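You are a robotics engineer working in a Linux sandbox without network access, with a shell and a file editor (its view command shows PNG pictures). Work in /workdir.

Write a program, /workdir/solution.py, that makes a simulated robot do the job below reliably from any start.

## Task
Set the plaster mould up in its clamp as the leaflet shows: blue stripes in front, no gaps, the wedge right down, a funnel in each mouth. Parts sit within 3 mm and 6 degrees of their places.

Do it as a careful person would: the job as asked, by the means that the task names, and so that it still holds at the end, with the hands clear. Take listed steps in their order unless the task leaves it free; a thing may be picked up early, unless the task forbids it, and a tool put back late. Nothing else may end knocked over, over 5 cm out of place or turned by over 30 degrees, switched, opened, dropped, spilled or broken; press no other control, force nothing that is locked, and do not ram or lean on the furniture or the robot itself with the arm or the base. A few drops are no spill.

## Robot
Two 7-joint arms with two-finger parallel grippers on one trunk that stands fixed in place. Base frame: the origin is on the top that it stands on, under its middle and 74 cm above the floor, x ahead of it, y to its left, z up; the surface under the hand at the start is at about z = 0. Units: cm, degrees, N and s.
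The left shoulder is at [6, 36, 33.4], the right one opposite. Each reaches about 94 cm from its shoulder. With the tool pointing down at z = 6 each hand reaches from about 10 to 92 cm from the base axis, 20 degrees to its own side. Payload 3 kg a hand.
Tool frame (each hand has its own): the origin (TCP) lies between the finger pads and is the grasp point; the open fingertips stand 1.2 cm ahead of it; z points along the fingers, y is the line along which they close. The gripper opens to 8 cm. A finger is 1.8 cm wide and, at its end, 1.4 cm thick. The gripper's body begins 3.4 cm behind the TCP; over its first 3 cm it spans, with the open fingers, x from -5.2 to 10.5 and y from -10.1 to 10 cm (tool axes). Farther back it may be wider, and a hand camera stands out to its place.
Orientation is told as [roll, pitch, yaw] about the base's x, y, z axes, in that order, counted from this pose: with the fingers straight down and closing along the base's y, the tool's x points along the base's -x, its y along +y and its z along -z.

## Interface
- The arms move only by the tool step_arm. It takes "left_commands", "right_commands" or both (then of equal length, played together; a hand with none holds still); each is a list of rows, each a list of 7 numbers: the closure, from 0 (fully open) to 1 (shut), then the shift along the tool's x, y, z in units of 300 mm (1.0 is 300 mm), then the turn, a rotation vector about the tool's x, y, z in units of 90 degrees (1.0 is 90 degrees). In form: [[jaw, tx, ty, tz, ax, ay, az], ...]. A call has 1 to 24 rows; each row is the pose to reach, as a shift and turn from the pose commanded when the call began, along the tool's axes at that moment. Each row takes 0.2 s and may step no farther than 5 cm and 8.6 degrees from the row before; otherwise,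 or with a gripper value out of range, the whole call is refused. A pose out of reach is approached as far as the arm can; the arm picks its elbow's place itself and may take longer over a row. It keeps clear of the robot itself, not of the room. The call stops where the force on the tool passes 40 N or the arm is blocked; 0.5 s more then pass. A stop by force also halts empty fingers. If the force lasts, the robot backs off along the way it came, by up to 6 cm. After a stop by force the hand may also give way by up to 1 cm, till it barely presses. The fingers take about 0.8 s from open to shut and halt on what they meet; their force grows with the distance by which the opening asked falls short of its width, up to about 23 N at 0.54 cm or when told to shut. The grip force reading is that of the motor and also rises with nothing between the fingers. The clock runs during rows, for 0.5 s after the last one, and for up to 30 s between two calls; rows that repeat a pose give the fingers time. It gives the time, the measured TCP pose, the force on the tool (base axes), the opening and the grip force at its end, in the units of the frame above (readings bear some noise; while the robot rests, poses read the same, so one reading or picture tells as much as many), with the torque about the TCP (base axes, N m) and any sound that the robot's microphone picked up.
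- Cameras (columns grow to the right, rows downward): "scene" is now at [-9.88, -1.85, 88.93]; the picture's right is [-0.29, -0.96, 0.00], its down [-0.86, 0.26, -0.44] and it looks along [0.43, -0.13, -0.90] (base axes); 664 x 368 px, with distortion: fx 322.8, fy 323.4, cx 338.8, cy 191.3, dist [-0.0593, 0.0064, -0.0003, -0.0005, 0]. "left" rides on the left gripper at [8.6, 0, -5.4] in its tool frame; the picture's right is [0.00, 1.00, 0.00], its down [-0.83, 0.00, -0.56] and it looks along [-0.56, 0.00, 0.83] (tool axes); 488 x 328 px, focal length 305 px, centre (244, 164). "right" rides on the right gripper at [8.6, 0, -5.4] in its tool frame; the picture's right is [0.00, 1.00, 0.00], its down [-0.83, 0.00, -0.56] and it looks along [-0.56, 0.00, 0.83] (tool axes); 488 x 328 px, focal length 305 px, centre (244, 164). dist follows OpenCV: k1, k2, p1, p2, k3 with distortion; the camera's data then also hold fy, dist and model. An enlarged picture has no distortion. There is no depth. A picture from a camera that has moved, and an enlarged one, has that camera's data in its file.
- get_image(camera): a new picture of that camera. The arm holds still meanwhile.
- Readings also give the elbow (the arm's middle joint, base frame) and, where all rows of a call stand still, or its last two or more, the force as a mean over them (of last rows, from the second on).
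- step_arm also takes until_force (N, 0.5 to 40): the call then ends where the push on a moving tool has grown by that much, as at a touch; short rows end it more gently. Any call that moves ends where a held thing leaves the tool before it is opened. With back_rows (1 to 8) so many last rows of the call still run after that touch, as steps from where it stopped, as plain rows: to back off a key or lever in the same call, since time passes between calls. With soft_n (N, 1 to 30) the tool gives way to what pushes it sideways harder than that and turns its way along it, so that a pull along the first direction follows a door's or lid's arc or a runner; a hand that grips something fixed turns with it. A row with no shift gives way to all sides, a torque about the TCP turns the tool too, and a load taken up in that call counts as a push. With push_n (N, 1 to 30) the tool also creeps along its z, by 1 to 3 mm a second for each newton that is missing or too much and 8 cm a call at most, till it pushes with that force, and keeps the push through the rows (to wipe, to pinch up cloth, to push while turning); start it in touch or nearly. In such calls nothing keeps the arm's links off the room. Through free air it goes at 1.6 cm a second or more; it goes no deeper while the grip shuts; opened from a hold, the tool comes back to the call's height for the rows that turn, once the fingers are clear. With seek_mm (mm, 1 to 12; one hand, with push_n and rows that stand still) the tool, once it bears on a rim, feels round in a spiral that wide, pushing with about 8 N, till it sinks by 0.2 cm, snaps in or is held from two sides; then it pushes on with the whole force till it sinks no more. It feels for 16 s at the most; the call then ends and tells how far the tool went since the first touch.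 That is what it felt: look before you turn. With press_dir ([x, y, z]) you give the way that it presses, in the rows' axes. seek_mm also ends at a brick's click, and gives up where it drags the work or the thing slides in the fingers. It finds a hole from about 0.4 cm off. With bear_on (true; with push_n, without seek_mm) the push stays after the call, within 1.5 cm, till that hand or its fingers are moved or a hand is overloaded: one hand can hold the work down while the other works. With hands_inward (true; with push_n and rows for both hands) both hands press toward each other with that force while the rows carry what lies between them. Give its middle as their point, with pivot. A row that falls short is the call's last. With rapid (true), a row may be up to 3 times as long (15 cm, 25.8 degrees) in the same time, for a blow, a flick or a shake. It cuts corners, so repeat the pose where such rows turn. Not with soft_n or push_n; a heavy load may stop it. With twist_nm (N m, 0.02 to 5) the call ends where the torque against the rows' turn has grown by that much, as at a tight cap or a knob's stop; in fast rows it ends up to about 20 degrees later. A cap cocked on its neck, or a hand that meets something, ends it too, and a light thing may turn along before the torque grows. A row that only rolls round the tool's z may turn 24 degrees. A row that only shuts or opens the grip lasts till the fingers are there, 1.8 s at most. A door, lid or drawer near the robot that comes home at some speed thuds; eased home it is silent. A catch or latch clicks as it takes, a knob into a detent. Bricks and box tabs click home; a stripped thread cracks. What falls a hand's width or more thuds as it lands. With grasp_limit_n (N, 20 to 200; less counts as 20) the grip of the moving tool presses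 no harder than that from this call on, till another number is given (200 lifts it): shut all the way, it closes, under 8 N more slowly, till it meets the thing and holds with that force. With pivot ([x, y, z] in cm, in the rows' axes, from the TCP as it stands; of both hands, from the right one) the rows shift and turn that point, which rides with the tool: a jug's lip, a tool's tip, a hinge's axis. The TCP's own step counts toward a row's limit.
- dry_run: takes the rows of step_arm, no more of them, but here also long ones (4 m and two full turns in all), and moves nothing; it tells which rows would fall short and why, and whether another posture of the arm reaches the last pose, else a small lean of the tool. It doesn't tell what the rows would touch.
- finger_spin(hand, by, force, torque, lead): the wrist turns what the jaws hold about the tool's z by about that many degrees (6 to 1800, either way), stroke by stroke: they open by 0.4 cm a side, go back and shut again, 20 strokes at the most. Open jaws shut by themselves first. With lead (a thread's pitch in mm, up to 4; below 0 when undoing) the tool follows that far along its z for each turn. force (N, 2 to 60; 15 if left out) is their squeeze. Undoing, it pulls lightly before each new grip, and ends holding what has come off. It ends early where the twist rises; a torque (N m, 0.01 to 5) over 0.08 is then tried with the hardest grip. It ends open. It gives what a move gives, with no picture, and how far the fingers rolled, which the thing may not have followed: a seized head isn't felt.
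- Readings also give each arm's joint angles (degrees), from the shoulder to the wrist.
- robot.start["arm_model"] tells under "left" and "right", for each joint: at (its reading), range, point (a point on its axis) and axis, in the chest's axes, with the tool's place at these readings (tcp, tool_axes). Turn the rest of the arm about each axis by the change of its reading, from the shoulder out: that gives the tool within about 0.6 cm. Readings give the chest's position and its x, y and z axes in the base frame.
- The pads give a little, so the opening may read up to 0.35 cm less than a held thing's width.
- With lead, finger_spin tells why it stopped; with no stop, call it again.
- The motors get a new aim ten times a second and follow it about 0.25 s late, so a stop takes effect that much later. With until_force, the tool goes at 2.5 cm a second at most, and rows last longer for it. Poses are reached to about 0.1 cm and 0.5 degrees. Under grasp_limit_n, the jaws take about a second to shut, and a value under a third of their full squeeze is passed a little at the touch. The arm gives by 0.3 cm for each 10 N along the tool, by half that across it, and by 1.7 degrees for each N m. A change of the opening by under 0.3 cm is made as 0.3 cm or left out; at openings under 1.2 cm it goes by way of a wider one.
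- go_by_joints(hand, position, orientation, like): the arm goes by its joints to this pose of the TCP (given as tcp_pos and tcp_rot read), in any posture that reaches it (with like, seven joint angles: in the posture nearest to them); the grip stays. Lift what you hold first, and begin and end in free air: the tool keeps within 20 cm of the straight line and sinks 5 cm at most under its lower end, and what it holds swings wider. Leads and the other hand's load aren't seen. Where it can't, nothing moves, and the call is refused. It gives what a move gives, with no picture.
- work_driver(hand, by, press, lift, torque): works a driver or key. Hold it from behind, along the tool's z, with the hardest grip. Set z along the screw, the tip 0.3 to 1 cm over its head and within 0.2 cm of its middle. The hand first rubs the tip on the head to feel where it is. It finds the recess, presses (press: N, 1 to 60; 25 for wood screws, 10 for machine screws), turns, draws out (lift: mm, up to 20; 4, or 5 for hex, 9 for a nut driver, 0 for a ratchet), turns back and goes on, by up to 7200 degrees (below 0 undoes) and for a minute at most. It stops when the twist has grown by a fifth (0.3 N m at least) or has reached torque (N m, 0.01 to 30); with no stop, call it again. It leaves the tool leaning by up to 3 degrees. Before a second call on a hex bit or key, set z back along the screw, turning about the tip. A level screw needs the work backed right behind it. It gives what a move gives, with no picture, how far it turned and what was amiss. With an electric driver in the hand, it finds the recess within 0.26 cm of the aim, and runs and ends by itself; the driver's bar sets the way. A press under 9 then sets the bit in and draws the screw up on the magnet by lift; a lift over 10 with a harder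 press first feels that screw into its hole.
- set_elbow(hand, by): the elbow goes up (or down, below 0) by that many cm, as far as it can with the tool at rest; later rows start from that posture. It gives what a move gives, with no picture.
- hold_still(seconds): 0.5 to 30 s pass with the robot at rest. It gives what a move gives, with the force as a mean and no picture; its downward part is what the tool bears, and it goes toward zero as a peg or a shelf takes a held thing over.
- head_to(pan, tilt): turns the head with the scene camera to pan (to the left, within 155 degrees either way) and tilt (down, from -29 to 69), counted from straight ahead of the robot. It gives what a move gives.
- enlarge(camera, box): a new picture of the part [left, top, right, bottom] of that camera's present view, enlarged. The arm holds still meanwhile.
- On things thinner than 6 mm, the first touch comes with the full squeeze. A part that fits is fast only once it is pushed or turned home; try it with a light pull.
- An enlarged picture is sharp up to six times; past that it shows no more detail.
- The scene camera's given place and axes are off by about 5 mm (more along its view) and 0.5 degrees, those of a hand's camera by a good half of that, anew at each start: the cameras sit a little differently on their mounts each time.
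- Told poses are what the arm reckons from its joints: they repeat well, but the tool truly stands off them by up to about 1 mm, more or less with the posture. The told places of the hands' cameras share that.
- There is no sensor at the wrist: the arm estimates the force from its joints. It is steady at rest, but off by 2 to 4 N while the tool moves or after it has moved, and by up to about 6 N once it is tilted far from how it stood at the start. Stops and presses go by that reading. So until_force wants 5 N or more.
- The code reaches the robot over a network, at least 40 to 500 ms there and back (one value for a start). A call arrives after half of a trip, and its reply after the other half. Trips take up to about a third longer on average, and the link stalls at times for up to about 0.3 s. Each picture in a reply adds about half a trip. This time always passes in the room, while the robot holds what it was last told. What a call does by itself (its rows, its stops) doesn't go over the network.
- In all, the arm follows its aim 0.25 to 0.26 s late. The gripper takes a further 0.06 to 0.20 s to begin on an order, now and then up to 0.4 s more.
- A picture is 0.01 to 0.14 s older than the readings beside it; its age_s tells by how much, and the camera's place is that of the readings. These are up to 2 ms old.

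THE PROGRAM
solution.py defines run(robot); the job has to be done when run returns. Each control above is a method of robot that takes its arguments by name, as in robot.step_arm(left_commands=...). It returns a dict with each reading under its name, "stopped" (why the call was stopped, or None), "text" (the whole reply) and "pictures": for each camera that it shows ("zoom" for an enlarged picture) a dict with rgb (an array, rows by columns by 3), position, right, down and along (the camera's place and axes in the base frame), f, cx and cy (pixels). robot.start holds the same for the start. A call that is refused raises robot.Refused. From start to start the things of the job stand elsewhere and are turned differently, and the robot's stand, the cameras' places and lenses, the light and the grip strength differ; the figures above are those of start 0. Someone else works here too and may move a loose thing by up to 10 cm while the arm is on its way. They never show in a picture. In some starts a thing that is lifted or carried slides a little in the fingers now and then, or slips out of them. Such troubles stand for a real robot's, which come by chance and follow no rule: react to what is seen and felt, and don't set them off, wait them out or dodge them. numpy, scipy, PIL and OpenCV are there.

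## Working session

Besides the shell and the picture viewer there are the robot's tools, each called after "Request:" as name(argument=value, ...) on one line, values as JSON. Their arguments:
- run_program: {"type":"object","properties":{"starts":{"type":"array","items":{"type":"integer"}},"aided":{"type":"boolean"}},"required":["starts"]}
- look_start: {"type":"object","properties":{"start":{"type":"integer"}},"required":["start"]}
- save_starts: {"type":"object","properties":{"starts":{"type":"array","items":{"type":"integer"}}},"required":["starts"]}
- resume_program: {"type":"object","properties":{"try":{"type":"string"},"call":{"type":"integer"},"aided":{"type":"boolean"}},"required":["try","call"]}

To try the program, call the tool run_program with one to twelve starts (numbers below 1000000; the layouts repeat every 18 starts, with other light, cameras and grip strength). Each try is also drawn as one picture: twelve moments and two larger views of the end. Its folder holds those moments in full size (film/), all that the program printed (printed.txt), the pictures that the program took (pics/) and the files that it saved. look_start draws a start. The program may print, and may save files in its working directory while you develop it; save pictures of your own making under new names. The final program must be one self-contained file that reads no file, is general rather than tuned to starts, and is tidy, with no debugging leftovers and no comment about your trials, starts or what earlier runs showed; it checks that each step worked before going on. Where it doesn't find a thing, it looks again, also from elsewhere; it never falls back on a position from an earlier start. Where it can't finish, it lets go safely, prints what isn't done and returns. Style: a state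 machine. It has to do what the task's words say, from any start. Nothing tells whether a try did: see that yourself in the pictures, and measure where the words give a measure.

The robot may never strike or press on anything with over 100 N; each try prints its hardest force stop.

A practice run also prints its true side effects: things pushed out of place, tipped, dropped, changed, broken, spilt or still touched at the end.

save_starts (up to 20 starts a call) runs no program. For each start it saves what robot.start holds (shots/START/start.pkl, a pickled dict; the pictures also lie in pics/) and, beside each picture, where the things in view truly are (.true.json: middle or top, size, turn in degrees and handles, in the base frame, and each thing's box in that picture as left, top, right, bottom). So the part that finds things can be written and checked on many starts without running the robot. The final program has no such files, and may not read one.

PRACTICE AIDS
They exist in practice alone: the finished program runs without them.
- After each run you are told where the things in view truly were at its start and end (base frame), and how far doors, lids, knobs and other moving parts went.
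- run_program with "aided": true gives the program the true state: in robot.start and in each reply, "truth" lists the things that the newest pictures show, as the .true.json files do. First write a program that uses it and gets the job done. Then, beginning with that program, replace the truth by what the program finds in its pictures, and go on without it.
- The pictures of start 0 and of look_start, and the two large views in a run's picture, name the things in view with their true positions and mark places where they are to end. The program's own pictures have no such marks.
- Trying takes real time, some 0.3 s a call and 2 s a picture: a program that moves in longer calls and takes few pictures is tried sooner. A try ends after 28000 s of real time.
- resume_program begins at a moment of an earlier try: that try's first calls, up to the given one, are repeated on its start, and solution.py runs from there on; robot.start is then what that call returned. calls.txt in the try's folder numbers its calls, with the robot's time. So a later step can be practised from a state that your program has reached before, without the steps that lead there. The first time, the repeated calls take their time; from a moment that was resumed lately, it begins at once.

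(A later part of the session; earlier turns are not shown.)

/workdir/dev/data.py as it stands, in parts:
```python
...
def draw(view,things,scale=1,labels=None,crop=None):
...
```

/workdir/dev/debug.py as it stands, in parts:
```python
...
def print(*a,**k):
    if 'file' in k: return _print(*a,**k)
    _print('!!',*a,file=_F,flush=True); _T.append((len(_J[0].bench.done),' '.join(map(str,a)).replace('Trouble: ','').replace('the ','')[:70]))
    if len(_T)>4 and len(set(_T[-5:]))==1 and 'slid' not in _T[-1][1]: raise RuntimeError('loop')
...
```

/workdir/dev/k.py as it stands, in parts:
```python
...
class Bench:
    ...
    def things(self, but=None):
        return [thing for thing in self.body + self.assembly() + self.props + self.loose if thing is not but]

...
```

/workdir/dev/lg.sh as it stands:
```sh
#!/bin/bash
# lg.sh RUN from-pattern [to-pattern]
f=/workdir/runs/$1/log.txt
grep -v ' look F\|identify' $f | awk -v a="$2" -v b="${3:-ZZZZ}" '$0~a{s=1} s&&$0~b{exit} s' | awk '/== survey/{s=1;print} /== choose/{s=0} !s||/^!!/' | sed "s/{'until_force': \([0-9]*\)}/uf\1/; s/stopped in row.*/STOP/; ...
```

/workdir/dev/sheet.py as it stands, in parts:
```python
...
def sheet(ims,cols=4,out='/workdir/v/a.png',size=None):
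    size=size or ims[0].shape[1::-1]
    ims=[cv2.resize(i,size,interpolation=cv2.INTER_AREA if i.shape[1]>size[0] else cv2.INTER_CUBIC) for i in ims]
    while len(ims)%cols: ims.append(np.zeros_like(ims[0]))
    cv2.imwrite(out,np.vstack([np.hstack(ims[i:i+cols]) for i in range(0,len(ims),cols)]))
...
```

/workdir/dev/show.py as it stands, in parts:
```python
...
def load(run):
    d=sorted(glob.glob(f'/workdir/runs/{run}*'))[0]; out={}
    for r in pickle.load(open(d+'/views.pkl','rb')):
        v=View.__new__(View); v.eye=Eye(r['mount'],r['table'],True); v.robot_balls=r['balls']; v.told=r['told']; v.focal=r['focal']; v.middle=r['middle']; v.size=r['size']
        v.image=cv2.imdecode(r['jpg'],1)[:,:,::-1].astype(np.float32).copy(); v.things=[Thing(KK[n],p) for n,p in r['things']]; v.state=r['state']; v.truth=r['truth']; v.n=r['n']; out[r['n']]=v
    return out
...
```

```bash
cd /workdir; cat src/40_vision.py
```

```text
# ---------------------------------------------------------------- pictures and pose fitting

# Each paint as ranges of its tint, counted from the table's.
PAINTS = {
    "cream": ((-0.14, 0.08), (-0.42, -0.05), (-0.25, 0.0)),
    "paper": ((-0.12, 0.12), (-0.50, -0.14), (-0.30, -0.05)),
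    "slate": ((-0.12, 0.14), (-0.80, -0.33), (-0.40, -0.15)),
    "wood": ((-0.50, -0.06), (0.04, 0.75), (-0.10, 0.22)),
    "brown": ((-0.22, 0.22), (0.14, 1.30), (0.07, 0.70)),
    "red": ((0.30, 1.80), (0.25, 2.20), (0.30, 2.00)),
    "yellow": ((-2.60, -0.28), (0.22, 2.80), (-0.07, 0.45)),
}
LEVEL = (5.0, 5.0, 0.001, 0.01, 0.01, 45.0)
ABOUT_LEVEL = (5.0, 5.0, 0.3, 0.4, 0.4, 45.0)
NEARBY = (0.2, 0.2, 0.001, 0.01, 0.01, 1.0)
NUDGED = (0.2, 0.2, 0.1, 0.001, 0.001, 0.001)
UNTURNED = (5.0, 5.0, 0.001, 0.01, 0.01, 0.01)
FIXED = (0.001,) * 6
SLID_IN_JAWS = (0.03, 0.1, 1.0, 0.01, 0.01, 0.01)
TURNED_IN_JAWS = (1.0, 0.1, 1.0, 1.0, 15.0, 1.0)
ANY_WAY = (5.0, 5.0, 2.0, 15.0, 15.0, 45.0)
MOUNT_SPREAD = (0.3, 0.3, 0.4, 0.35, 0.35, 0.35)


def twisted(twist):
    return frame(twist[:3], rotation_matrix(twist[3:]))


def tint(rgb):
    """Logarithms of red and blue against green, of red against blue, and of red against green."""
    return np.log(rgb + 4.0) @ np.array([[1, 1, 1], [-2, 0, -1], [1, -1, 0]], np.float32)


@dataclass
class Eye:
    """What is learnt about one camera: how it truly sits on its mount, and the tint the table has for it."""
    mount: np.ndarray = field(default_factory=lambda: np.zeros(6))
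    table: np.ndarray = None
    calibrated: bool = False


class View:
    """One picture without distortion, or several enlargements of the same sight pasted together."""

    def __init__(self, eye, told, pictures, robot_balls):
        first = pictures[0]
        self.eye, self.told, self.robot_balls = eye, told, robot_balls
        self.focal = max(picture["f"] for picture in pictures)
        self.middle = np.array([first["cx"], first["cy"]]) * self.focal / first["f"]
        self.size = (np.array(first["rgb"].shape[1::-1]) * self.focal / first["f"]).astype(int)
        image = self.enlarged(first)
        for picture in pictures[1:]:
            tile = self.enlarged(picture)
            inside = cv2.erode((tile.min(2) > 0).astype(np.uint8), None, iterations=2)[..., None]
            x, y, width, height = cv2.boundingRect(inside)
            part, tile, inside = (array[y:y + height, x:x + width] for array in (image, tile, inside))
            gain = cv2.blur(part * inside + 1e-3, (61, 61)) / cv2.blur(tile * inside + 1e-3, (61, 61))
            np.copyto(part, tile * gain, where=inside > 0)
        self.image = cv2.GaussianBlur(image, (0, 0), 0.7)
        if eye.table is None:
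            ground = np.stack(np.meshgrid(np.arange(10, 46), np.arange(-60, 61, 2), [0.0]), -1).reshape(-1, 3)
            eye.table = np.median(tint(self.colours(self.project(ground[self.sees(ground, ())]))), axis=0)

    def enlarged(self, picture):
        scale = self.focal / picture["f"]
        corner = self.middle - scale * np.array([picture["cx"], picture["cy"]]) + (scale - 1) / 2
        return cv2.warpAffine(picture["rgb"].astype(np.float32) + 0.5, np.c_[scale * np.eye(2), corner], tuple(self.size))

    @property
    def pose(self):
        return self.told @ twisted(self.eye.mount)

    def project(self, points):
        local = apply(inverse(self.pose), points)
        return self.middle + self.focal * local[..., :2] / np.maximum(local[..., 2:], 0.01)

    def shows(self, points, margin=4):
        pixels = self.project(points)
        return ((pixels > margin) & (pixels < self.size - margin)).all(-1)

    def footprint(self, area, level):
        """The bounds of that part of an area on a level which lies in the picture, or None."""
        places = np.stack(np.meshgrid(*(np.linspace(low, high, 40) for low, high in area), [level]), -1).reshape(-1, 3)
        shown = places[self.shows(places), :2]
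        return bounds(shown) if len(shown) else None

    def colours(self, pixels):
        if pixels.size == 0:
            return np.zeros((*pixels.shape[:-1], 3))
        grid = (pixels - 0.5).astype(np.float32).reshape(len(pixels), -1, 2)
        found = cv2.remap(self.image, grid, None, cv2.INTER_LINEAR, borderMode=cv2.BORDER_REPLICATE)
        return found.reshape(*pixels.shape[:-1], 3)

    def painted(self, colours, paint):
        shade = tint(colours) - self.eye.table
        low, high = np.transpose(PAINTS[paint])
        return ((shade > low) & (shade < high)).all(-1)

    def sees(self, points, cover):
        """Which points lie in the picture with neither the robot nor the given things in front of them."""
        eye = self.pose[:3, 3]
        rays, balls = points - eye, self.robot_balls[:, :3] - eye
        nearest = np.clip(rays @ balls.T / (rays * rays).sum(1, keepdims=True), 0, 1)[..., None] * rays[:, None]
        seen = self.shows(points) & (np.linalg.norm(nearest - balls, axis=2) > self.robot_balls[:, 3]).all(1)
        for thing in cover:
            if seen.any():
                back = inverse(thing.pose)
                seen[seen] = ~thing.kind.shape.hides(apply(back, points[seen]), apply(back, eye))
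        return seen

    def outline(self, thing, cover):
        """Indices of the thing's edge points that should show as edges."""
        shape = thing.kind.shape
        sight = unit(apply(inverse(thing.pose), self.pose[:3, 3]) - shape.points)
        facing = np.einsum("nij,nj->ni", shape.normals, sight)
        rim = facing.prod(1) < 0
        chosen = np.flatnonzero(rim | (shape.sharp & (facing.min(1) > 0.12)))
        return chosen[self.sees(apply(thing.pose, shape.points[chosen]), [thing, *cover])]

    def find_edges(self, points, tangents, reach):
        """For each edge point: where the nearest clear edge lies within reach (cm), its normal and its contrast."""
        pixels = self.project(points)
        along = unit(self.project(points + 0.01 * tangents) - pixels)
        across = along[:, ::-1] * (-1, 1)
        span = max(2.0, reach * self.focal / np.linalg.norm(points.mean(0) - self.pose[:3, 3]))
        offsets = np.arange(-np.ceil(span) - 1.5, np.ceil(span) + 1.6, 0.5)
        line = pixels[:, None] + offsets[:, None] * across[:, None]
        profile = sum(self.colours(line + side * along[:, None]) for side in (-2, 0, 2)) / 3
        slope = np.linalg.norm(profile[:, 4:] - profile[:, :-4], axis=2) / np.sqrt(profile[:, 2:-2].mean(2) / 100 + 0.1)
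        before, here, after, offsets = slope[:, :-2], slope[:, 1:-1], slope[:, 2:], offsets[3:-3]
        merit = ((here > before) & (here >= after)) * np.minimum(here, 30) * np.exp(-1.4 * (offsets / span) ** 2)
        best = np.arange(len(points)), merit.argmax(1)
        fine = 0.25 * (before - after)[best] / np.minimum((before - 2 * here + after)[best], -1e-6)
        return pixels + (offsets[best[1]] + fine)[:, None] * across, across, here[best] * (merit[best] > 0), span


def alignment(things, views, cover, spread, reaches, axes=np.eye(3), eye=None):
    """The motion that lays the edges of a rigid group of things on those of the pictures.

    spread tells how freely the group may shift and turn along the axes; a given eye has its mount fitted as well.
    """
    middle, twist = frame(things[0].centre, axes), np.zeros(6)
    stiffness = np.r_[spread, MOUNT_SPREAD if eye else np.full(6, 1e-6)] ** -2.0

    def motion():
        return middle @ twisted(twist) @ inverse(middle)

    for reach in reaches:
        group, matches = [Thing(thing.kind, motion() @ thing.pose) for thing in things], []
        for view, (thing, now) in itertools.product(views, zip(things, group)):
            chosen = view.outline(now, [*cover, *(other for other in group if other is not now)])
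            if len(chosen):
                points, tangents = now.kind.shape.points[chosen], now.kind.shape.tangents[chosen]
                found = view.find_edges(apply(now.pose, points), tangents @ now.pose[:3, :3].T, reach)
                matches.append((view, apply(thing.pose, points), *found))
        for _ in range(3):
            now, normal = motion(), np.diag(stiffness)
            pull = stiffness * np.r_[twist, eye.mount if eye else np.zeros(6)]
            for view, unmoved, pixels, across, contrast, span in matches:
                points = apply(now, unmoved)
                local = apply(inverse(view.pose), points)
                misses = ((view.project(points) - pixels) * across).sum(1)
                slope = np.c_[across, -(across * local[:, :2]).sum(1) / local[:, 2]] * view.focal / local[:, 2:]
                in_axes = slope @ view.pose[:3, :3].T @ axes
                jacobian = np.c_[in_axes, np.radians(np.cross((points - (now @ middle)[:3, 3]) @ axes, in_axes)),
                                 -slope, -np.radians(np.cross(local, slope))]
                weights = np.clip((contrast - 6) / 20, 0, 1) / (1 + (misses / max(0.6, span / 4)) ** 2) / 2
                normal += jacobian.T @ (weights[:, None] * jacobian)
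                pull += jacobian.T @ (weights * misses)
            step = np.linalg.solve(normal, -pull)
            twist = twist + step[:6]
            if eye:
                eye.mount = eye.mount + step[6:]
    return motion()


def fit(thing, views, cover, spread=LEVEL, reaches=(0.8, 0.5, 0.3, 0.15), **options):
    return Thing(thing.kind, alignment([thing], views, cover, spread, reaches, **options) @ thing.pose)


def edges_found(thing, view, chosen, slack=0.08):
    """For each chosen edge point of the thing, from 0 to 1, whether the picture has an edge there."""
    if not len(chosen):
        return np.zeros(0)
    points = apply(thing.pose, thing.kind.shape.points[chosen])
    pixels, _, contrast, span = view.find_edges(points, thing.kind.shape.tangents[chosen] @ thing.pose[:3, :3].T, 2 * slack)
    return np.clip((contrast - 5) / 8, 0, 1) * (np.linalg.norm(pixels - view.project(points), axis=1) < max(1.2, span / 2))


def evidence(thing, view, cover):
    """How well the thing's edges and paint agree with the picture, and the share of it that should be in sight."""
    shape, eye = thing.kind.shape, apply(inverse(thing.pose), view.pose[:3, 3])
    facing = (shape.skin_normals * unit(eye - shape.skin)).sum(1)
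    front = (facing > 0.15) & ~shape.hides(shape.skin, eye)
    skin, weights = apply(thing.pose, shape.skin[front]), facing[front]
    seen, found = view.sees(skin, cover), edges_found(thing, view, view.outline(thing, cover))
    if len(found) < 8 or not seen.any():
        return 0.0, 0.0
    painted = np.average(view.painted(view.colours(view.project(skin[seen])), thing.kind.colour), weights=weights[seen])
    return found.mean() * min(1.0, painted / 0.7), np.average(seen, weights=weights)


def agreement(thing, views, cover, enough=0.5):
    """How well the pictures show the thing at its place or very near it, from 0 to 1."""
    views = [view for view in views if view.shows(apply(thing.pose, thing.kind.shape.skin[::10])).any()]
    rated = [evidence(fit(thing, [view], cover, NEARBY, (0.4, 0.2)), view, cover) for view in views]
    in_sight = sum(share for _, share in rated)
    return sum(score * share for score, share in rated) / max(in_sight, (enough * in_sight) ** 0.5, 1e-6)


def stripe_shows(thing, view, cover):
    """1 if a mould piece's blue stripe is where it should be, -1 if it is not, 0 if that place is out of sight."""
    stripe = apply(thing.pose, [(x, -WIDTH / 2, STRIPE) for x in np.linspace(-1, 1, 7)])
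    stripe = stripe[view.sees(stripe, cover) & (unit(stripe - view.pose[:3, 3]) @ thing.pose[:3, 1] > 0.25)]
    if len(stripe) < 3:
        return 0
    across = np.array([-1.0, -0.12, 0, 0.12, 1.0])[:, None] * thing.pose[:3, 2]
    warmth = tint(view.colours(view.project(stripe[:, None] + across)))[..., 1]
    return 1 if np.median(warmth[:, [0, 4]].min(1) - warmth[:, 1:4].min(1)) > 0.3 else -1


def identify(thing, views, cover):
    """The lookalike of the thing that the pictures show, and by how many cm of edges and stripe it beats the next."""
    def support(guess, view):
        guess = fit(guess, [view], cover, NEARBY, (0.3, 0.15))
        found = edges_found(guess, view, view.outline(guess, cover), slack=0.06)
        return 0.3 * (2 * found - 1).sum() + (4 * stripe_shows(guess, view, cover) if guess.kind in MOULD_KINDS else 0)

    guesses = [fit(guess, views, cover, ANY_WAY, (0.3, 0.15)) for guess in lookalikes(thing)]
    supports = np.array([sum(support(guess, view) for view in views) for guess in guesses])
    return guesses[supports.argmax()], supports.max() - np.sort(np.r_[supports, -np.inf])[-2]
```

```bash
cd /workdir/dev; cat show.py; python3 - <<'E'
from show import *
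V=load('024_start93'); ns=sorted(V); 
import pickle
raw=pickle.load(open('../runs/024_start93/views.pkl','rb'))
print([(r['n'],r['state'],r['table'].round(2).tolist()) for r in raw[:16]])
ims=[draw(V[n],V[n].things[:1]) for n in ns[1:13] if V[n].size[0]<1000][3:11]
sheet(ims,4)
E
dev_log=../runs/024_start102/log.txt; grep -A12 "== examine #380" $dev_log >/dev/null; ./lg.sh 024_start102 "examine #380" | cut -c1-150 | grep -v "hold d\|agreement" | sed -n 6,40p; grep REFUSED $dev_log | cut -c1-420
```

```text
"""show.py RUN n1,n2,.. [cols] [raw]"""
from data import *
KK={k.name:k for k in(KEYED_END,MIDDLE_PIECE,SOCKETED_END,BLOCK,WEDGE,FUNNEL,CLAMP,STAND,LEAFLET)}
def load(run):
    d=sorted(glob.glob(f'/workdir/runs/{run}*'))[0]; out={}
    for r in pickle.load(open(d+'/views.pkl','rb')):
        v=View.__new__(View); v.eye=Eye(r['mount'],r['table'],True); v.robot_balls=r['balls']; v.told=r['told']; v.focal=r['focal']; v.middle=r['middle']; v.size=r['size']
        v.image=cv2.imdecode(r['jpg'],1)[:,:,::-1].astype(np.float32).copy(); v.things=[Thing(KK[n],p) for n,p in r['things']]; v.state=r['state']; v.truth=r['truth']; v.n=r['n']; out[r['n']]=v
    return out
if __name__=='__main__':
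    V=load(sys.argv[1]); ims=[]
    for n in eval(sys.argv[2]+','):
        v=V[n]; im=draw(v,[] if len(sys.argv)>4 else v.things); cv2.putText(im,f'{n} {v.state}',(5,18),0,.6,(0,255,255),1); ims.append(im)
    sheet(ims,int(sys.argv[3]) if len(sys.argv)>3 else min(3,len(ims)))
[(16, 'calibrate', [-0.05999999865889549, 0.4000000059604645, 0.17000000178813934]), (20, 'calibrate', [-0.05999999865889549, 0.5400000214576721, 0.23999999463558197]), (23, 'calibrate', [-0.05999999865889549, 0.5400000214576721, 0.23999999463558197]), (26, 'calibrate', [-0.05999999865889549, 0.5400000214576721, 0.23999999463558197]), (29, 'calibrate', [-0.05999999865889549, 0.5400000214576721, 0.23999999463558197]), (32, 'calibrate', [-0.05999999865889549, 0.5400000214576721, 0.23999999463558197]), (36, 'calibrate', [-0.0, 0.0, 0.0]), (39, 'calibrate', [-0.0, 0.0, 0.0]), (42, 'calibrate', [-0.0, 0.0, 0.0]), (45, 'calibrate', [-0.0, 0.0, 0.0]), (62, 'calibrate', [-0.05999999865889549, 0.4000000059604645, 0.17000000178813934]), (66, 'calibrate', [-0.05999999865889549, 0.5400000214576721, 0.23999999463558197]), (70, 'calibrate', [-0.0, 0.0, 0.0]), (73, 'calibrate', [-0.0, 0.0, 0.0]), (76, 'calibrate', [-0.0, 0.0, 0.0]), (79, 'calibrate', [-0.0, 0.0, 0.0])]
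 #387 t742 go_b r 1.0 p[43.93,-39.05,11.59] r[0.0,-14.0,90.4] F[-1.0,-1.0,0.8] w5.98 q[15,0,-21,157,31,28,-124] 
 wedge[39.94 0.59 1.59][ 1.8 82.8 46.9] 
== choose #389
 30s step6 right wedge[39.94 0.59 1.59][ 1.8 82.8 46.9] aside[21. 25.] cost1.9 grasp[0.27 0. 9.3 ] z[ 1. 0. -0.09] x[ 0.09 -0. 1. ]
== approach #389
 #390 t761 step r [-0.97 0. -3.88] uf8 p[43.91,-39.05,15.63] r[-0.1,-14.0,90.5] F[-0.6,-2.3,-0.6] w5.98 
!! Trouble: there is no free way for the right arm.
== recover #390
 #392 t764 step l [0 0 0] p[41.01,42.23,58.91] r[1.7,-4.8,-10.0] F[-0.4,-2.1,-1.1] w7.97 
 #393 t766 step r [-0.58 0. -2.31] uf15 p[43.97,-39.04,17.99] r[-0.1,-14.0,90.5] F[-0.9,-1.2,-1.3] w5.98 
 #394 t767 step r [0 0 0] p[43.97,-39.04,17.98] r[-0.1,-14.0,90.5] F[-0.9,-1.2,-1.4] w7.97 
== survey #394
!! Trouble: there is no free way for the right arm.
== survey #398
!! Trouble: there is no free way for the right arm.
== survey #402
!! Trouble: there is no free way for the right arm.
  REFUSED 365 go_by_joints was refused: it found no way there; nothing moved {'hand': 'right', 'position': [39.4, -10.4, 28.9], 'orientation': [-0.0, -30.0, -89.7], 'like': [-49.5, 31.3, 104.0, 128.4, -42.5, 93.2, -195.6]} [[-9.4, -35.1, -0.5, 115.1, -0.2, 94.9, -19.7], [-18.8, 12.6, 9.9, 143.3, 27.4, 72.1, 17.3]]
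```

View /workdir/v/a.png

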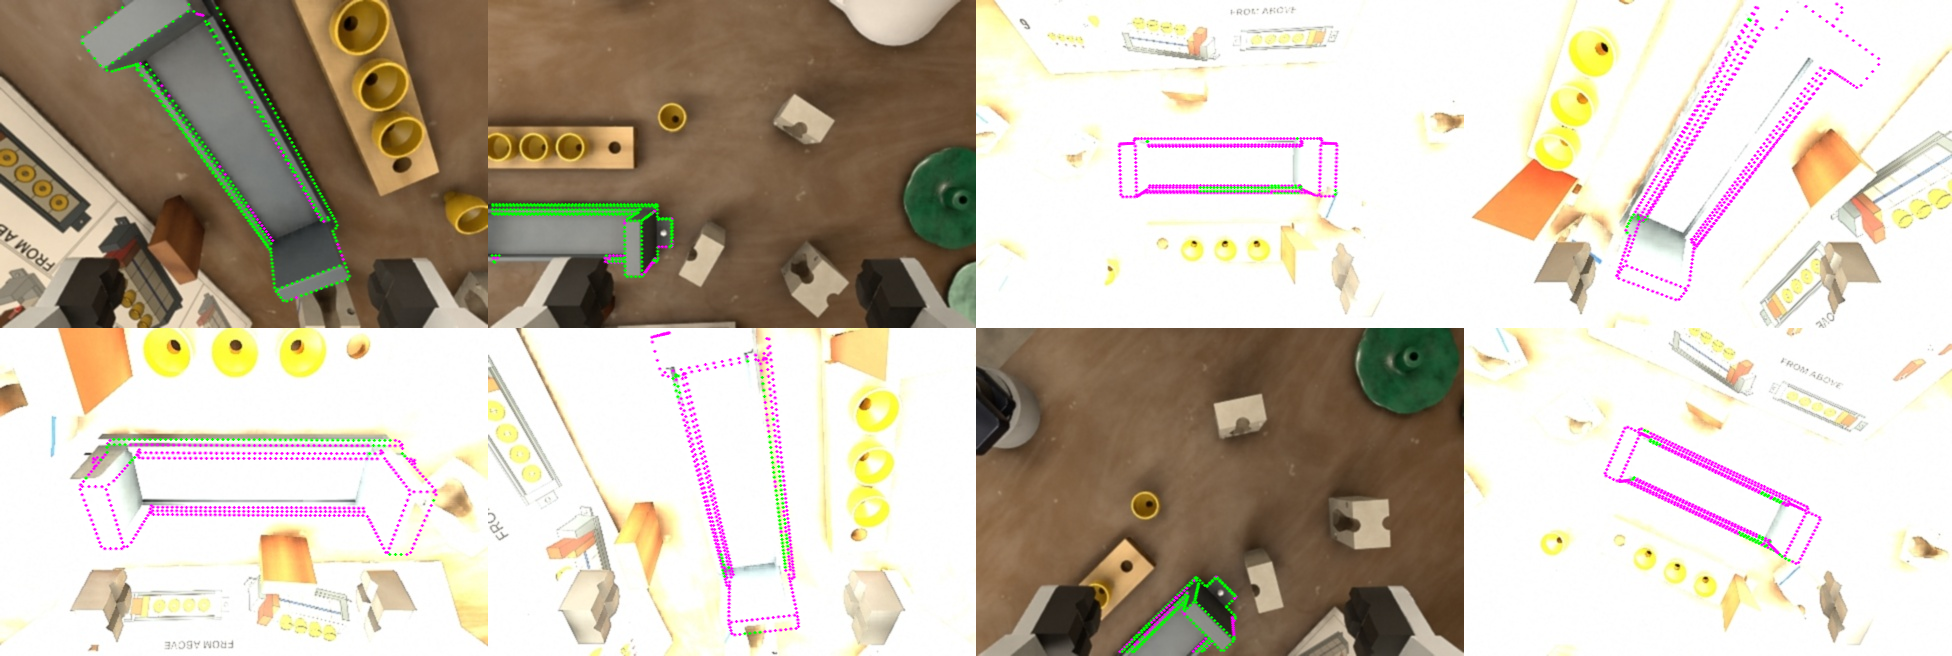

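```bash
cd /workdir; ls runs/024_start93/pics | head -30; cat runs/024_start93/pics/000_right.json 2>/dev/null | head -c 900; python3 - <<'E'
import glob,cv2,numpy as np,re
for f in sorted(glob.glob('runs/024_start93/pics/*right*.png'))[:30]:
    im=cv2.imread(f); print(f.split('/')[-1],im.mean().round(),(im.min(2)>250).mean().round(2),end=' | ')
print()
for d in sorted(glob.glob('runs/02[0-4]_start*')):
    o=[]
    for c in('left','right','zoom'):
        fs=sorted(glob.glob(d+f'/pics/*{c}*.png'))[:40:4]
        if fs: m=[cv2.imread(f).mean() for f in fs]; o.append(f'{int(min(m))}-{int(max(m))}')
    print(d[5:].replace('_start',':'),*o,end=' | ')
E
```

```text
000_left.json
000_left.png
000_right.json
000_right.png
000_scene.json
000_scene.png
008_zoom.json
008_zoom.png
009_zoom.json
009_zoom.png
010_zoom.json
010_zoom.png
011_zoom.json
011_zoom.png
012_zoom.json
012_zoom.png
013_zoom.json
013_zoom.png
014_zoom.json
014_zoom.png
015_zoom.json
015_zoom.png
016_zoom.json
016_zoom.png
017_zoom.json
017_zoom.png
022_left.json
022_left.png
026_left.json
026_left.png
{"position": [47.13, -18.39, 35.82], "right": [-0.0012, 1.0, 0.0008], "down": [0.8255, 0.0006, 0.5645], "along": [0.5645, 0.0013, -0.8255], "f": 304.6, "cx": 244.0, "cy": 164.0, "age_s": 0.047}000_right.png 244.0 0.78 | 042_right.png 250.0 0.83 | 046_right.png 241.0 0.72 | 049_right.png 241.0 0.7 | 053_right.png 245.0 0.72 | 082_right.png 250.0 0.82 | 087_right.png 239.0 0.68 | 090_right.png 241.0 0.66 | 094_right.png 241.0 0.61 | 123_right.png 250.0 0.82 | 127_right.png 241.0 0.72 | 130_right.png 241.0 0.65 | 134_right.png 247.0 0.72 | 162_right.png 249.0 0.76 | 165_right.png 239.0 0.69 | 169_right.png 238.0 0.66 | 172_right.png 245.0 0.71 | 199_right.png 249.0 0.8 | 203_right.png 239.0 0.68 | 206_right.png 241.0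 0.68 | 209_right.png 244.0 0.7 | 
020:0 93-118 98-130 136-145 | 020:1 83-115 67-115 87-129 | 020:11 95-116 100-157 119-142 | 020:14 74-105 82-119 96-142 | 020:15 58-107 70-116 97-125 | 020:16 70-105 61-119 88-126 | 020:17 62-109 71-116 84-125 | 020:4 105-105 82-135 95-131 | 020:5 50-100 61-107 122-125 | 020:6 81-121 81-172 88-136 | 020:7 82-122 82-105 123-128 | 020:9 64-94 66-113 109-124 | 021:0 95-113 105-130 136-145 | 021:12 63-111 79-156 100-154 | 021:14 80-109 85-119 117-141 | 021:20 84-113 84-135 104-129 | 021:21 64-84 82-117 84-134 | 021:26 92-120 75-116 116-125 | 021:28 79-115 81-130 82-121 | 021:31 68-136 63-110 87-135 | 021:4 105-126 85-131 95-130 | 021:7 74-122 75-105 89-128 | 021:9 71-94 69-111 109-125 | 022:12 67-107 89-156 131-153 | 022:16 67-117 64-119 88-126 | 022:2 75-94 72-138 114-142 | 022:21 57-84 68-117 84-133 | 022:28 65-103 80-130 97-121 | 022:31 72-136 60-110 87-135 | 022:4 88-115 70-116 95-130 | 022:7 63-122 64-105 90-128 | 023:37 83-118 58-123 90-139 | 023:38 86-115 73-139 90-133 | 023:39 83-104 68-123 77-122 | 023:41 56-105 69-107 98-147 | 023:42 83-119 58-130 91-141 | 023:43 60-102 85-107 101-149 | 023:44 90-146 85-113 89-143 | 023:45 59-109 87-115 96-134 | 023:46 87-106 66-118 97-141 | 023:76 93-111 74-116 109-135 | 024:100 80-126 77-134 95-140 | 024:101 66-103 83-119 108-128 | 024:102 76-110 86-150 110-134 | 024:104 78-131 70-116 102-144 | 024:105 86-126 90-143 92-136 | 024:106 67-118 77-128 85-127 | 024:107 63-101 78-120 121-130 | 024:93 93-102 241-246 92-136 | 024:94 88-103 116-144 102-134 | 024:98 64-101 75-101 112-131 | 024:99 77-146 70-131 99-134 | 
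```

Request:
look_start(start=93)

```text
clock: 0.0
left_tcp_pos: [56.97, 29.5, 28.69]
left_tcp_rot: [0.0, 0.0, 0.0]
left_force: [0.0, 0.0, 0.0]
left_wrist_torque: [0.0, 0.0, 0.0]
left_gripper_width: 8.01
left_grasp_force: 0.1
left_joint angles: [4.3, -2.8, 2.9, 128.9, 0.2, 53.9, 7.1]
left_elbow: [12.6, 35.1, 65.4]
right_tcp_pos: [55.89, -18.39, 30.36]
right_tcp_rot: [0.0, 0.0, 0.1]
right_force: [0.0, 0.0, 0.0]
right_wrist_torque: [0.0, 0.0, 0.0]
right_gripper_width: 8.01
right_grasp_force: 0.0
right_joint angles: [15.0, -1.5, 4.4, 124.7, 0.1, 56.8, 19.3]
right_elbow: [13.02, -33.5, 65.2]
chest position: [0.01, 0.01, 33.4]
chest axes: [[1.0, 0.0, 0.0], [0.0, 1.0, 0.0], [0.0, 0.0, 1.0]]
head pan, tilt: [-6.1, 62.4]
pictures: runs/025_start93/pics/000_scene.png, runs/025_start93/pics/000_right.png, runs/025_start93/pics/000_left.png
```

```bash
cd /workdir; python3 - <<'E'
import cv2,numpy as np,glob,pickle
ims=[cv2.imread(f) for f in('runs/024_start93/pics/000_right.png','runs/024_start93/pics/000_left.png','runs/025_start93/pics/000_right.png')]
cv2.imwrite('v/a.png',np.hstack([cv2.resize(i,(488,328)) for i in ims]))
E
ls shots | wc -l; ls shots | tr '\n' ' '; python3 - <<'E'
import cv2,glob
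r=[]
for d in sorted(glob.glob('/workdir/shots/*')):
    m=[int(cv2.imread(d+f'/pics/{f}').mean()) if cv2.imread(d+f'/pics/{f}') is not None else -1 for f in ('000_left.png','000_right.png','000_scene.png')]; r.append((d.split('/')[-1],*m))
print(r)
E
```

```text
24
0 1 10 11 12 13 14 15 16 17 18 2 22 26 3 34 4 40 5 58 6 7 8 9 [('0', 113, 130, 124), ('1', 113, 115, 117), ('10', 91, 139, 114), ('11', 115, 157, 124), ('12', 107, 156, 137), ('13', 113, 125, 120), ('14', 92, 119, 118), ('15', 93, 116, 113), ('16', 89, 119, 120), ('17', 109, 116, 112), ('18', 83, 131, 111), ('2', 92, 138, 118), ('22', 96, 101, 109), ('26', 120, 116, 109), ('3', 98, 119, 114), ('34', 108, 136, 109), ('4', 105, 108, 132), ('40', 127, 130, 117), ('5', 100, 107, 116), ('58', 113, 141, 150), ('6', 108, 172, 113), ('7', 122, 105, 122), ('8', 110, 120, 107), ('9', 94, 111, 113)]
```

View /workdir/v/a.png

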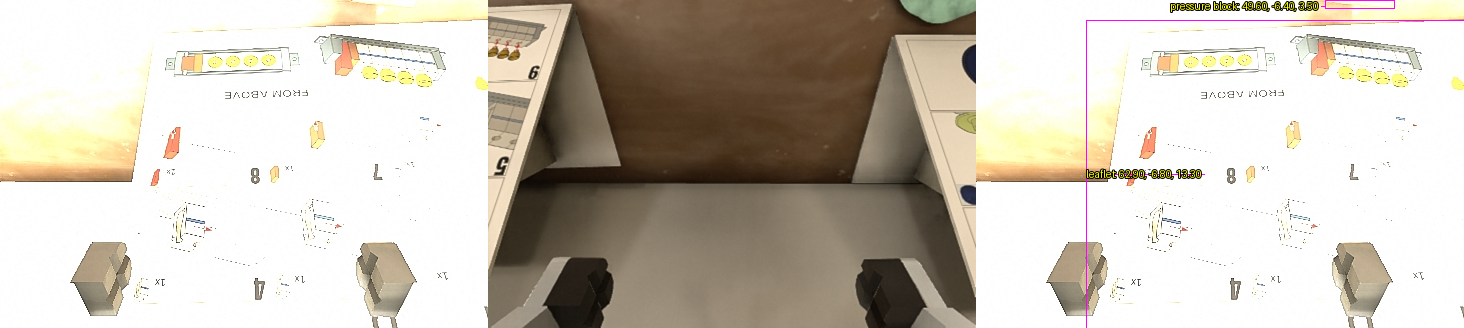

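Request:
save_starts(starts=[1000,1001,1002,1003,1004,1005,1006,1007,1008,1009,1010,1011,1012,1013,1014,1015,1016,1017,1018,1019])

```text
shots/1000: start.pkl, pics/000_scene.true.json, pics/000_right.true.json, pics/000_left.true.json
shots/1001: start.pkl, pics/000_scene.true.json, pics/000_right.true.json, pics/000_left.true.json
shots/1002: start.pkl, pics/000_scene.true.json, pics/000_right.true.json, pics/000_left.true.json
shots/1003: start.pkl, pics/000_scene.true.json, pics/000_right.true.json, pics/000_left.true.json
shots/1004: start.pkl, pics/000_scene.true.json, pics/000_right.true.json, pics/000_left.true.json
shots/1005: start.pkl, pics/000_scene.true.json, pics/000_right.true.json, pics/000_left.true.json
shots/1006: start.pkl, pics/000_scene.true.json, pics/000_right.true.json, pics/000_left.true.json
shots/1007: start.pkl, pics/000_scene.true.json, pics/000_right.true.json, pics/000_left.true.json
shots/1008: start.pkl, pics/000_scene.true.json, pics/000_right.true.json, pics/000_left.true.json
shots/1009: start.pkl, pics/000_scene.true.json, pics/000_right.true.json, pics/000_left.true.json
shots/1010: start.pkl, pics/000_scene.true.json, pics/000_right.true.json, pics/000_left.true.json
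shots/1011: start.pkl, pics/000_scene.true.json, pics/000_right.true.json, pics/000_left.true.json
shots/1012: start.pkl, pics/000_scene.true.json, pics/000_right.true.json, pics/000_left.true.json
shots/1013: start.pkl, pics/000_scene.true.json, pics/000_right.true.json, pics/000_left.true.json
shots/1014: start.pkl, pics/000_scene.true.json, pics/000_right.true.json, pics/000_left.true.json
shots/1015: start.pkl, pics/000_scene.true.json, pics/000_right.true.json, pics/000_left.true.json
shots/1016: start.pkl, pics/000_scene.true.json, pics/000_right.true.json, pics/000_left.true.json
shots/1017: start.pkl, pics/000_scene.true.json, pics/000_right.true.json, pics/000_left.true.json
shots/1018: start.pkl, pics/000_scene.true.json, pics/000_right.true.json, pics/000_left.true.json
shots/1019: start.pkl, pics/000_scene.true.json, pics/000_right.true.json, pics/000_left.true.json
```

Request:
save_starts(starts=[1020,1021,1022,1023,1024,1025,1026,1027,1028,1029,1030,1031,1032,1033,1034,1035,1036,1037,1038,1039])

```text
shots/1020: start.pkl, pics/000_scene.true.json, pics/000_right.true.json, pics/000_left.true.json
shots/1021: start.pkl, pics/000_scene.true.json, pics/000_right.true.json, pics/000_left.true.json
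shots/1022: start.pkl, pics/000_scene.true.json, pics/000_right.true.json, pics/000_left.true.json
shots/1023: start.pkl, pics/000_scene.true.json, pics/000_right.true.json, pics/000_left.true.json
shots/1024: start.pkl, pics/000_scene.true.json, pics/000_right.true.json, pics/000_left.true.json
shots/1025: start.pkl, pics/000_scene.true.json, pics/000_right.true.json, pics/000_left.true.json
shots/1026: start.pkl, pics/000_scene.true.json, pics/000_right.true.json, pics/000_left.true.json
shots/1027: start.pkl, pics/000_scene.true.json, pics/000_right.true.json, pics/000_left.true.json
shots/1028: start.pkl, pics/000_scene.true.json, pics/000_right.true.json, pics/000_left.true.json
shots/1029: start.pkl, pics/000_scene.true.json, pics/000_right.true.json, pics/000_left.true.json
shots/1030: start.pkl, pics/000_scene.true.json, pics/000_right.true.json, pics/000_left.true.json
shots/1031: start.pkl, pics/000_scene.true.json, pics/000_right.true.json, pics/000_left.true.json
shots/1032: start.pkl, pics/000_scene.true.json, pics/000_right.true.json, pics/000_left.true.json
shots/1033: start.pkl, pics/000_scene.true.json, pics/000_right.true.json, pics/000_left.true.json
shots/1034: start.pkl, pics/000_scene.true.json, pics/000_right.true.json, pics/000_left.true.json
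shots/1035: start.pkl, pics/000_scene.true.json, pics/000_right.true.json, pics/000_left.true.json
shots/1036: start.pkl, pics/000_scene.true.json, pics/000_right.true.json, pics/000_left.true.json
shots/1037: start.pkl, pics/000_scene.true.json, pics/000_right.true.json, pics/000_left.true.json
shots/1038: start.pkl, pics/000_scene.true.json, pics/000_right.true.json, pics/000_left.true.json
shots/1039: start.pkl, pics/000_scene.true.json, pics/000_right.true.json, pics/000_left.true.json
```

Request:
save_starts(starts=[1040,1041,1042,1043,1044,1045,1046,1047,1048,1049,1050,1051,1052,1053,1054,1055,1056,1057,1058,1059])

```text
shots/1040: start.pkl, pics/000_scene.true.json, pics/000_right.true.json, pics/000_left.true.json
shots/1041: start.pkl, pics/000_scene.true.json, pics/000_right.true.json, pics/000_left.true.json
shots/1042: start.pkl, pics/000_scene.true.json, pics/000_right.true.json, pics/000_left.true.json
shots/1043: start.pkl, pics/000_scene.true.json, pics/000_right.true.json, pics/000_left.true.json
shots/1044: start.pkl, pics/000_scene.true.json, pics/000_right.true.json, pics/000_left.true.json
shots/1045: start.pkl, pics/000_scene.true.json, pics/000_right.true.json, pics/000_left.true.json
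shots/1046: start.pkl, pics/000_scene.true.json, pics/000_right.true.json, pics/000_left.true.json
shots/1047: start.pkl, pics/000_scene.true.json, pics/000_right.true.json, pics/000_left.true.json
shots/1048: start.pkl, pics/000_scene.true.json, pics/000_right.true.json, pics/000_left.true.json
shots/1049: start.pkl, pics/000_scene.true.json, pics/000_right.true.json, pics/000_left.true.json
shots/1050: start.pkl, pics/000_scene.true.json, pics/000_right.true.json, pics/000_left.true.json
shots/1051: start.pkl, pics/000_scene.true.json, pics/000_right.true.json, pics/000_left.true.json
shots/1052: start.pkl, pics/000_scene.true.json, pics/000_right.true.json, pics/000_left.true.json
shots/1053: start.pkl, pics/000_scene.true.json, pics/000_right.true.json, pics/000_left.true.json
shots/1054: start.pkl, pics/000_scene.true.json, pics/000_right.true.json, pics/000_left.true.json
shots/1055: start.pkl, pics/000_scene.true.json, pics/000_right.true.json, pics/000_left.true.json
shots/1056: start.pkl, pics/000_scene.true.json, pics/000_right.true.json, pics/000_left.true.json
shots/1057: start.pkl, pics/000_scene.true.json, pics/000_right.true.json, pics/000_left.true.json
shots/1058: start.pkl, pics/000_scene.true.json, pics/000_right.true.json, pics/000_left.true.json
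shots/1059: start.pkl, pics/000_scene.true.json, pics/000_right.true.json, pics/000_left.true.json
```

Request:
save_starts(starts=[57,75,111,129,147,165,183,201,219,237,1060,1061,1062,1063,1064,1065,1066,1067,1068,1069])

```text
shots/57: start.pkl, pics/000_scene.true.json, pics/000_right.true.json, pics/000_left.true.json
shots/75: start.pkl, pics/000_scene.true.json, pics/000_right.true.json, pics/000_left.true.json
shots/111: start.pkl, pics/000_scene.true.json, pics/000_right.true.json, pics/000_left.true.json
shots/129: start.pkl, pics/000_scene.true.json, pics/000_right.true.json, pics/000_left.true.json
shots/147: start.pkl, pics/000_scene.true.json, pics/000_right.true.json, pics/000_left.true.json
shots/165: start.pkl, pics/000_scene.true.json, pics/000_right.true.json, pics/000_left.true.json
shots/183: start.pkl, pics/000_scene.true.json, pics/000_right.true.json, pics/000_left.true.json
shots/201: start.pkl, pics/000_scene.true.json, pics/000_right.true.json, pics/000_left.true.json
shots/219: start.pkl, pics/000_scene.true.json, pics/000_right.true.json, pics/000_left.true.json
shots/237: start.pkl, pics/000_scene.true.json, pics/000_right.true.json, pics/000_left.true.json
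shots/1060: start.pkl, pics/000_scene.true.json, pics/000_right.true.json, pics/000_left.true.json
shots/1061: start.pkl, pics/000_scene.true.json, pics/000_right.true.json, pics/000_left.true.json
shots/1062: start.pkl, pics/000_scene.true.json, pics/000_right.true.json, pics/000_left.true.json
shots/1063: start.pkl, pics/000_scene.true.json, pics/000_right.true.json, pics/000_left.true.json
shots/1064: start.pkl, pics/000_scene.true.json, pics/000_right.true.json, pics/000_left.true.json
shots/1065: start.pkl, pics/000_scene.true.json, pics/000_right.true.json, pics/000_left.true.json
shots/1066: start.pkl, pics/000_scene.true.json, pics/000_right.true.json, pics/000_left.true.json
shots/1067: start.pkl, pics/000_scene.true.json, pics/000_right.true.json, pics/000_left.true.json
shots/1068: start.pkl, pics/000_scene.true.json, pics/000_right.true.json, pics/000_left.true.json
shots/1069: start.pkl, pics/000_scene.true.json, pics/000_right.true.json, pics/000_left.true.json
```

```bash
cd /workdir; python3 - <<'E'
import cv2,glob,numpy as np
r=[]
for d in sorted(glob.glob('/workdir/shots/*')):
    n=int(d.split('/')[-1]); ims=[cv2.imread(d+f'/pics/000_{f}.png') for f in ('left','right','scene')]
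    r.append((n,n%18,*[int(i.mean()) for i in ims],*[round(float((i.max(2)>250).mean()),2) for i in ims]))
r=np.array(r); print(len(r))
for c in (2,3,4): print(np.percentile(r[:,c],[0,2,10,50,90,98,100]))
np.set_printoptions(suppress=True)
print(r[(r[:,5:].max(1)>0.05)|(r[:,2:5].min(1)<75)|(r[:,1]==3)])
E
```

```text
104
[ 81.    83.    87.6  105.   118.   127.94 130.  ]
[ 96.    99.   103.   121.   143.1  156.94 190.  ]
[100.   101.06 107.3  115.5  130.   149.22 155.  ]
[[   0.      0.    113.    130.    124.      0.01    0.1     0.1 ]
 [1001.     11.    104.    113.    130.      0.      0.      0.07]
 [1002.     12.    104.    126.    112.      0.      0.      0.06]
 [1011.      3.    118.    120.    102.      0.      0.      0.  ]
 [1017.      9.    113.     96.    110.      0.      0.      0.07]
 [1021.     13.    107.    112.    125.      0.      0.      0.07]
 [1022.     14.    102.    144.    107.      0.      0.06    0.  ]
 [1023.     15.     98.    113.    135.      0.      0.      0.08]
 [1025.     17.     98.    102.    122.      0.      0.      0.07]
 [1026.      0.    115.    127.    120.      0.      0.06    0.06]
 [1029.      3.    104.    190.    130.      0.      0.36    0.08]
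 [1034.      8.    118.    113.    132.      0.      0.      0.08]
 [1041.     15.     84.    128.    155.      0.      0.      0.22]
 [1045.      1.     85.    141.    127.      0.      0.      0.08]
 [1047.      3.    113.    152.    113.      0.      0.2     0.06]
 [1050.      6.    108.    147.    133.      0.      0.      0.07]
 [1055.     11.    105.    118.    115.      0.      0.      0.06]
 [1057.     13.    117.    121.    127.      0.      0.03    0.06]
 [1058.     14.    129.    127.    123.      0.06    0.      0.06]
 [1059.     15.    112.    133.    123.      0.      0.      0.07]
 [1060.     16.    100.    140.    121.      0.      0.1     0.05]
 [1065.      3.    117.    113.    104.      0.      0.      0.  ]
 [  11.     11.    115.    157.    124.      0.      0.15    0.07]
 [ 111.      3.     90.    124.    131.      0.      0.      0.07]
 [  12.     12.    107.    156.    137.      0.      0.19    0.14]
 [ 129.      3.    102.    151.    125.      0.      0.12    0.03]
 [  13.     13.    113.    125.    120.      0.      0.06    0.03]
 [  14.     14.     92.    119.    118.      0.      0.      0.07]
 [ 147.      3.     93.    138.    116.      0.      0.      0.05]
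 [ 165.      3.    115.    107.    100.      0.      0.      0.01]
 [  18.      0.     83.    131.    111.      0.      0.08    0.  ]
 [ 183.      3.    108.    121.    125.      0.      0.      0.06]
 [   2.      2.     92.    138.    118.      0.      0.      0.07]
 [ 201.      3.    108.    119.    115.      0.      0.      0.03]
 [ 219.      3.     82.    119.    118.      0.      0.05    0.06]
 [ 237.      3.     86.    109.    106.      0.      0.      0.02]
 [   3.      3.     98.    119.    114.      0.      0.      0.04]
 [   4.      4.    105.    108.    132.      0.01    0.01    0.06]
 [  57.      3.     96.    114.    111.      0.      0.      0.  ]
 [  58.      4.    113.    141.    150.      0.      0.06    0.1 ]
 [   6.      6.    108.    172.    113.      0.      0.25    0.03]
 [  75.      3.    122.    134.    153.      0.02    0.      0.26]]
```

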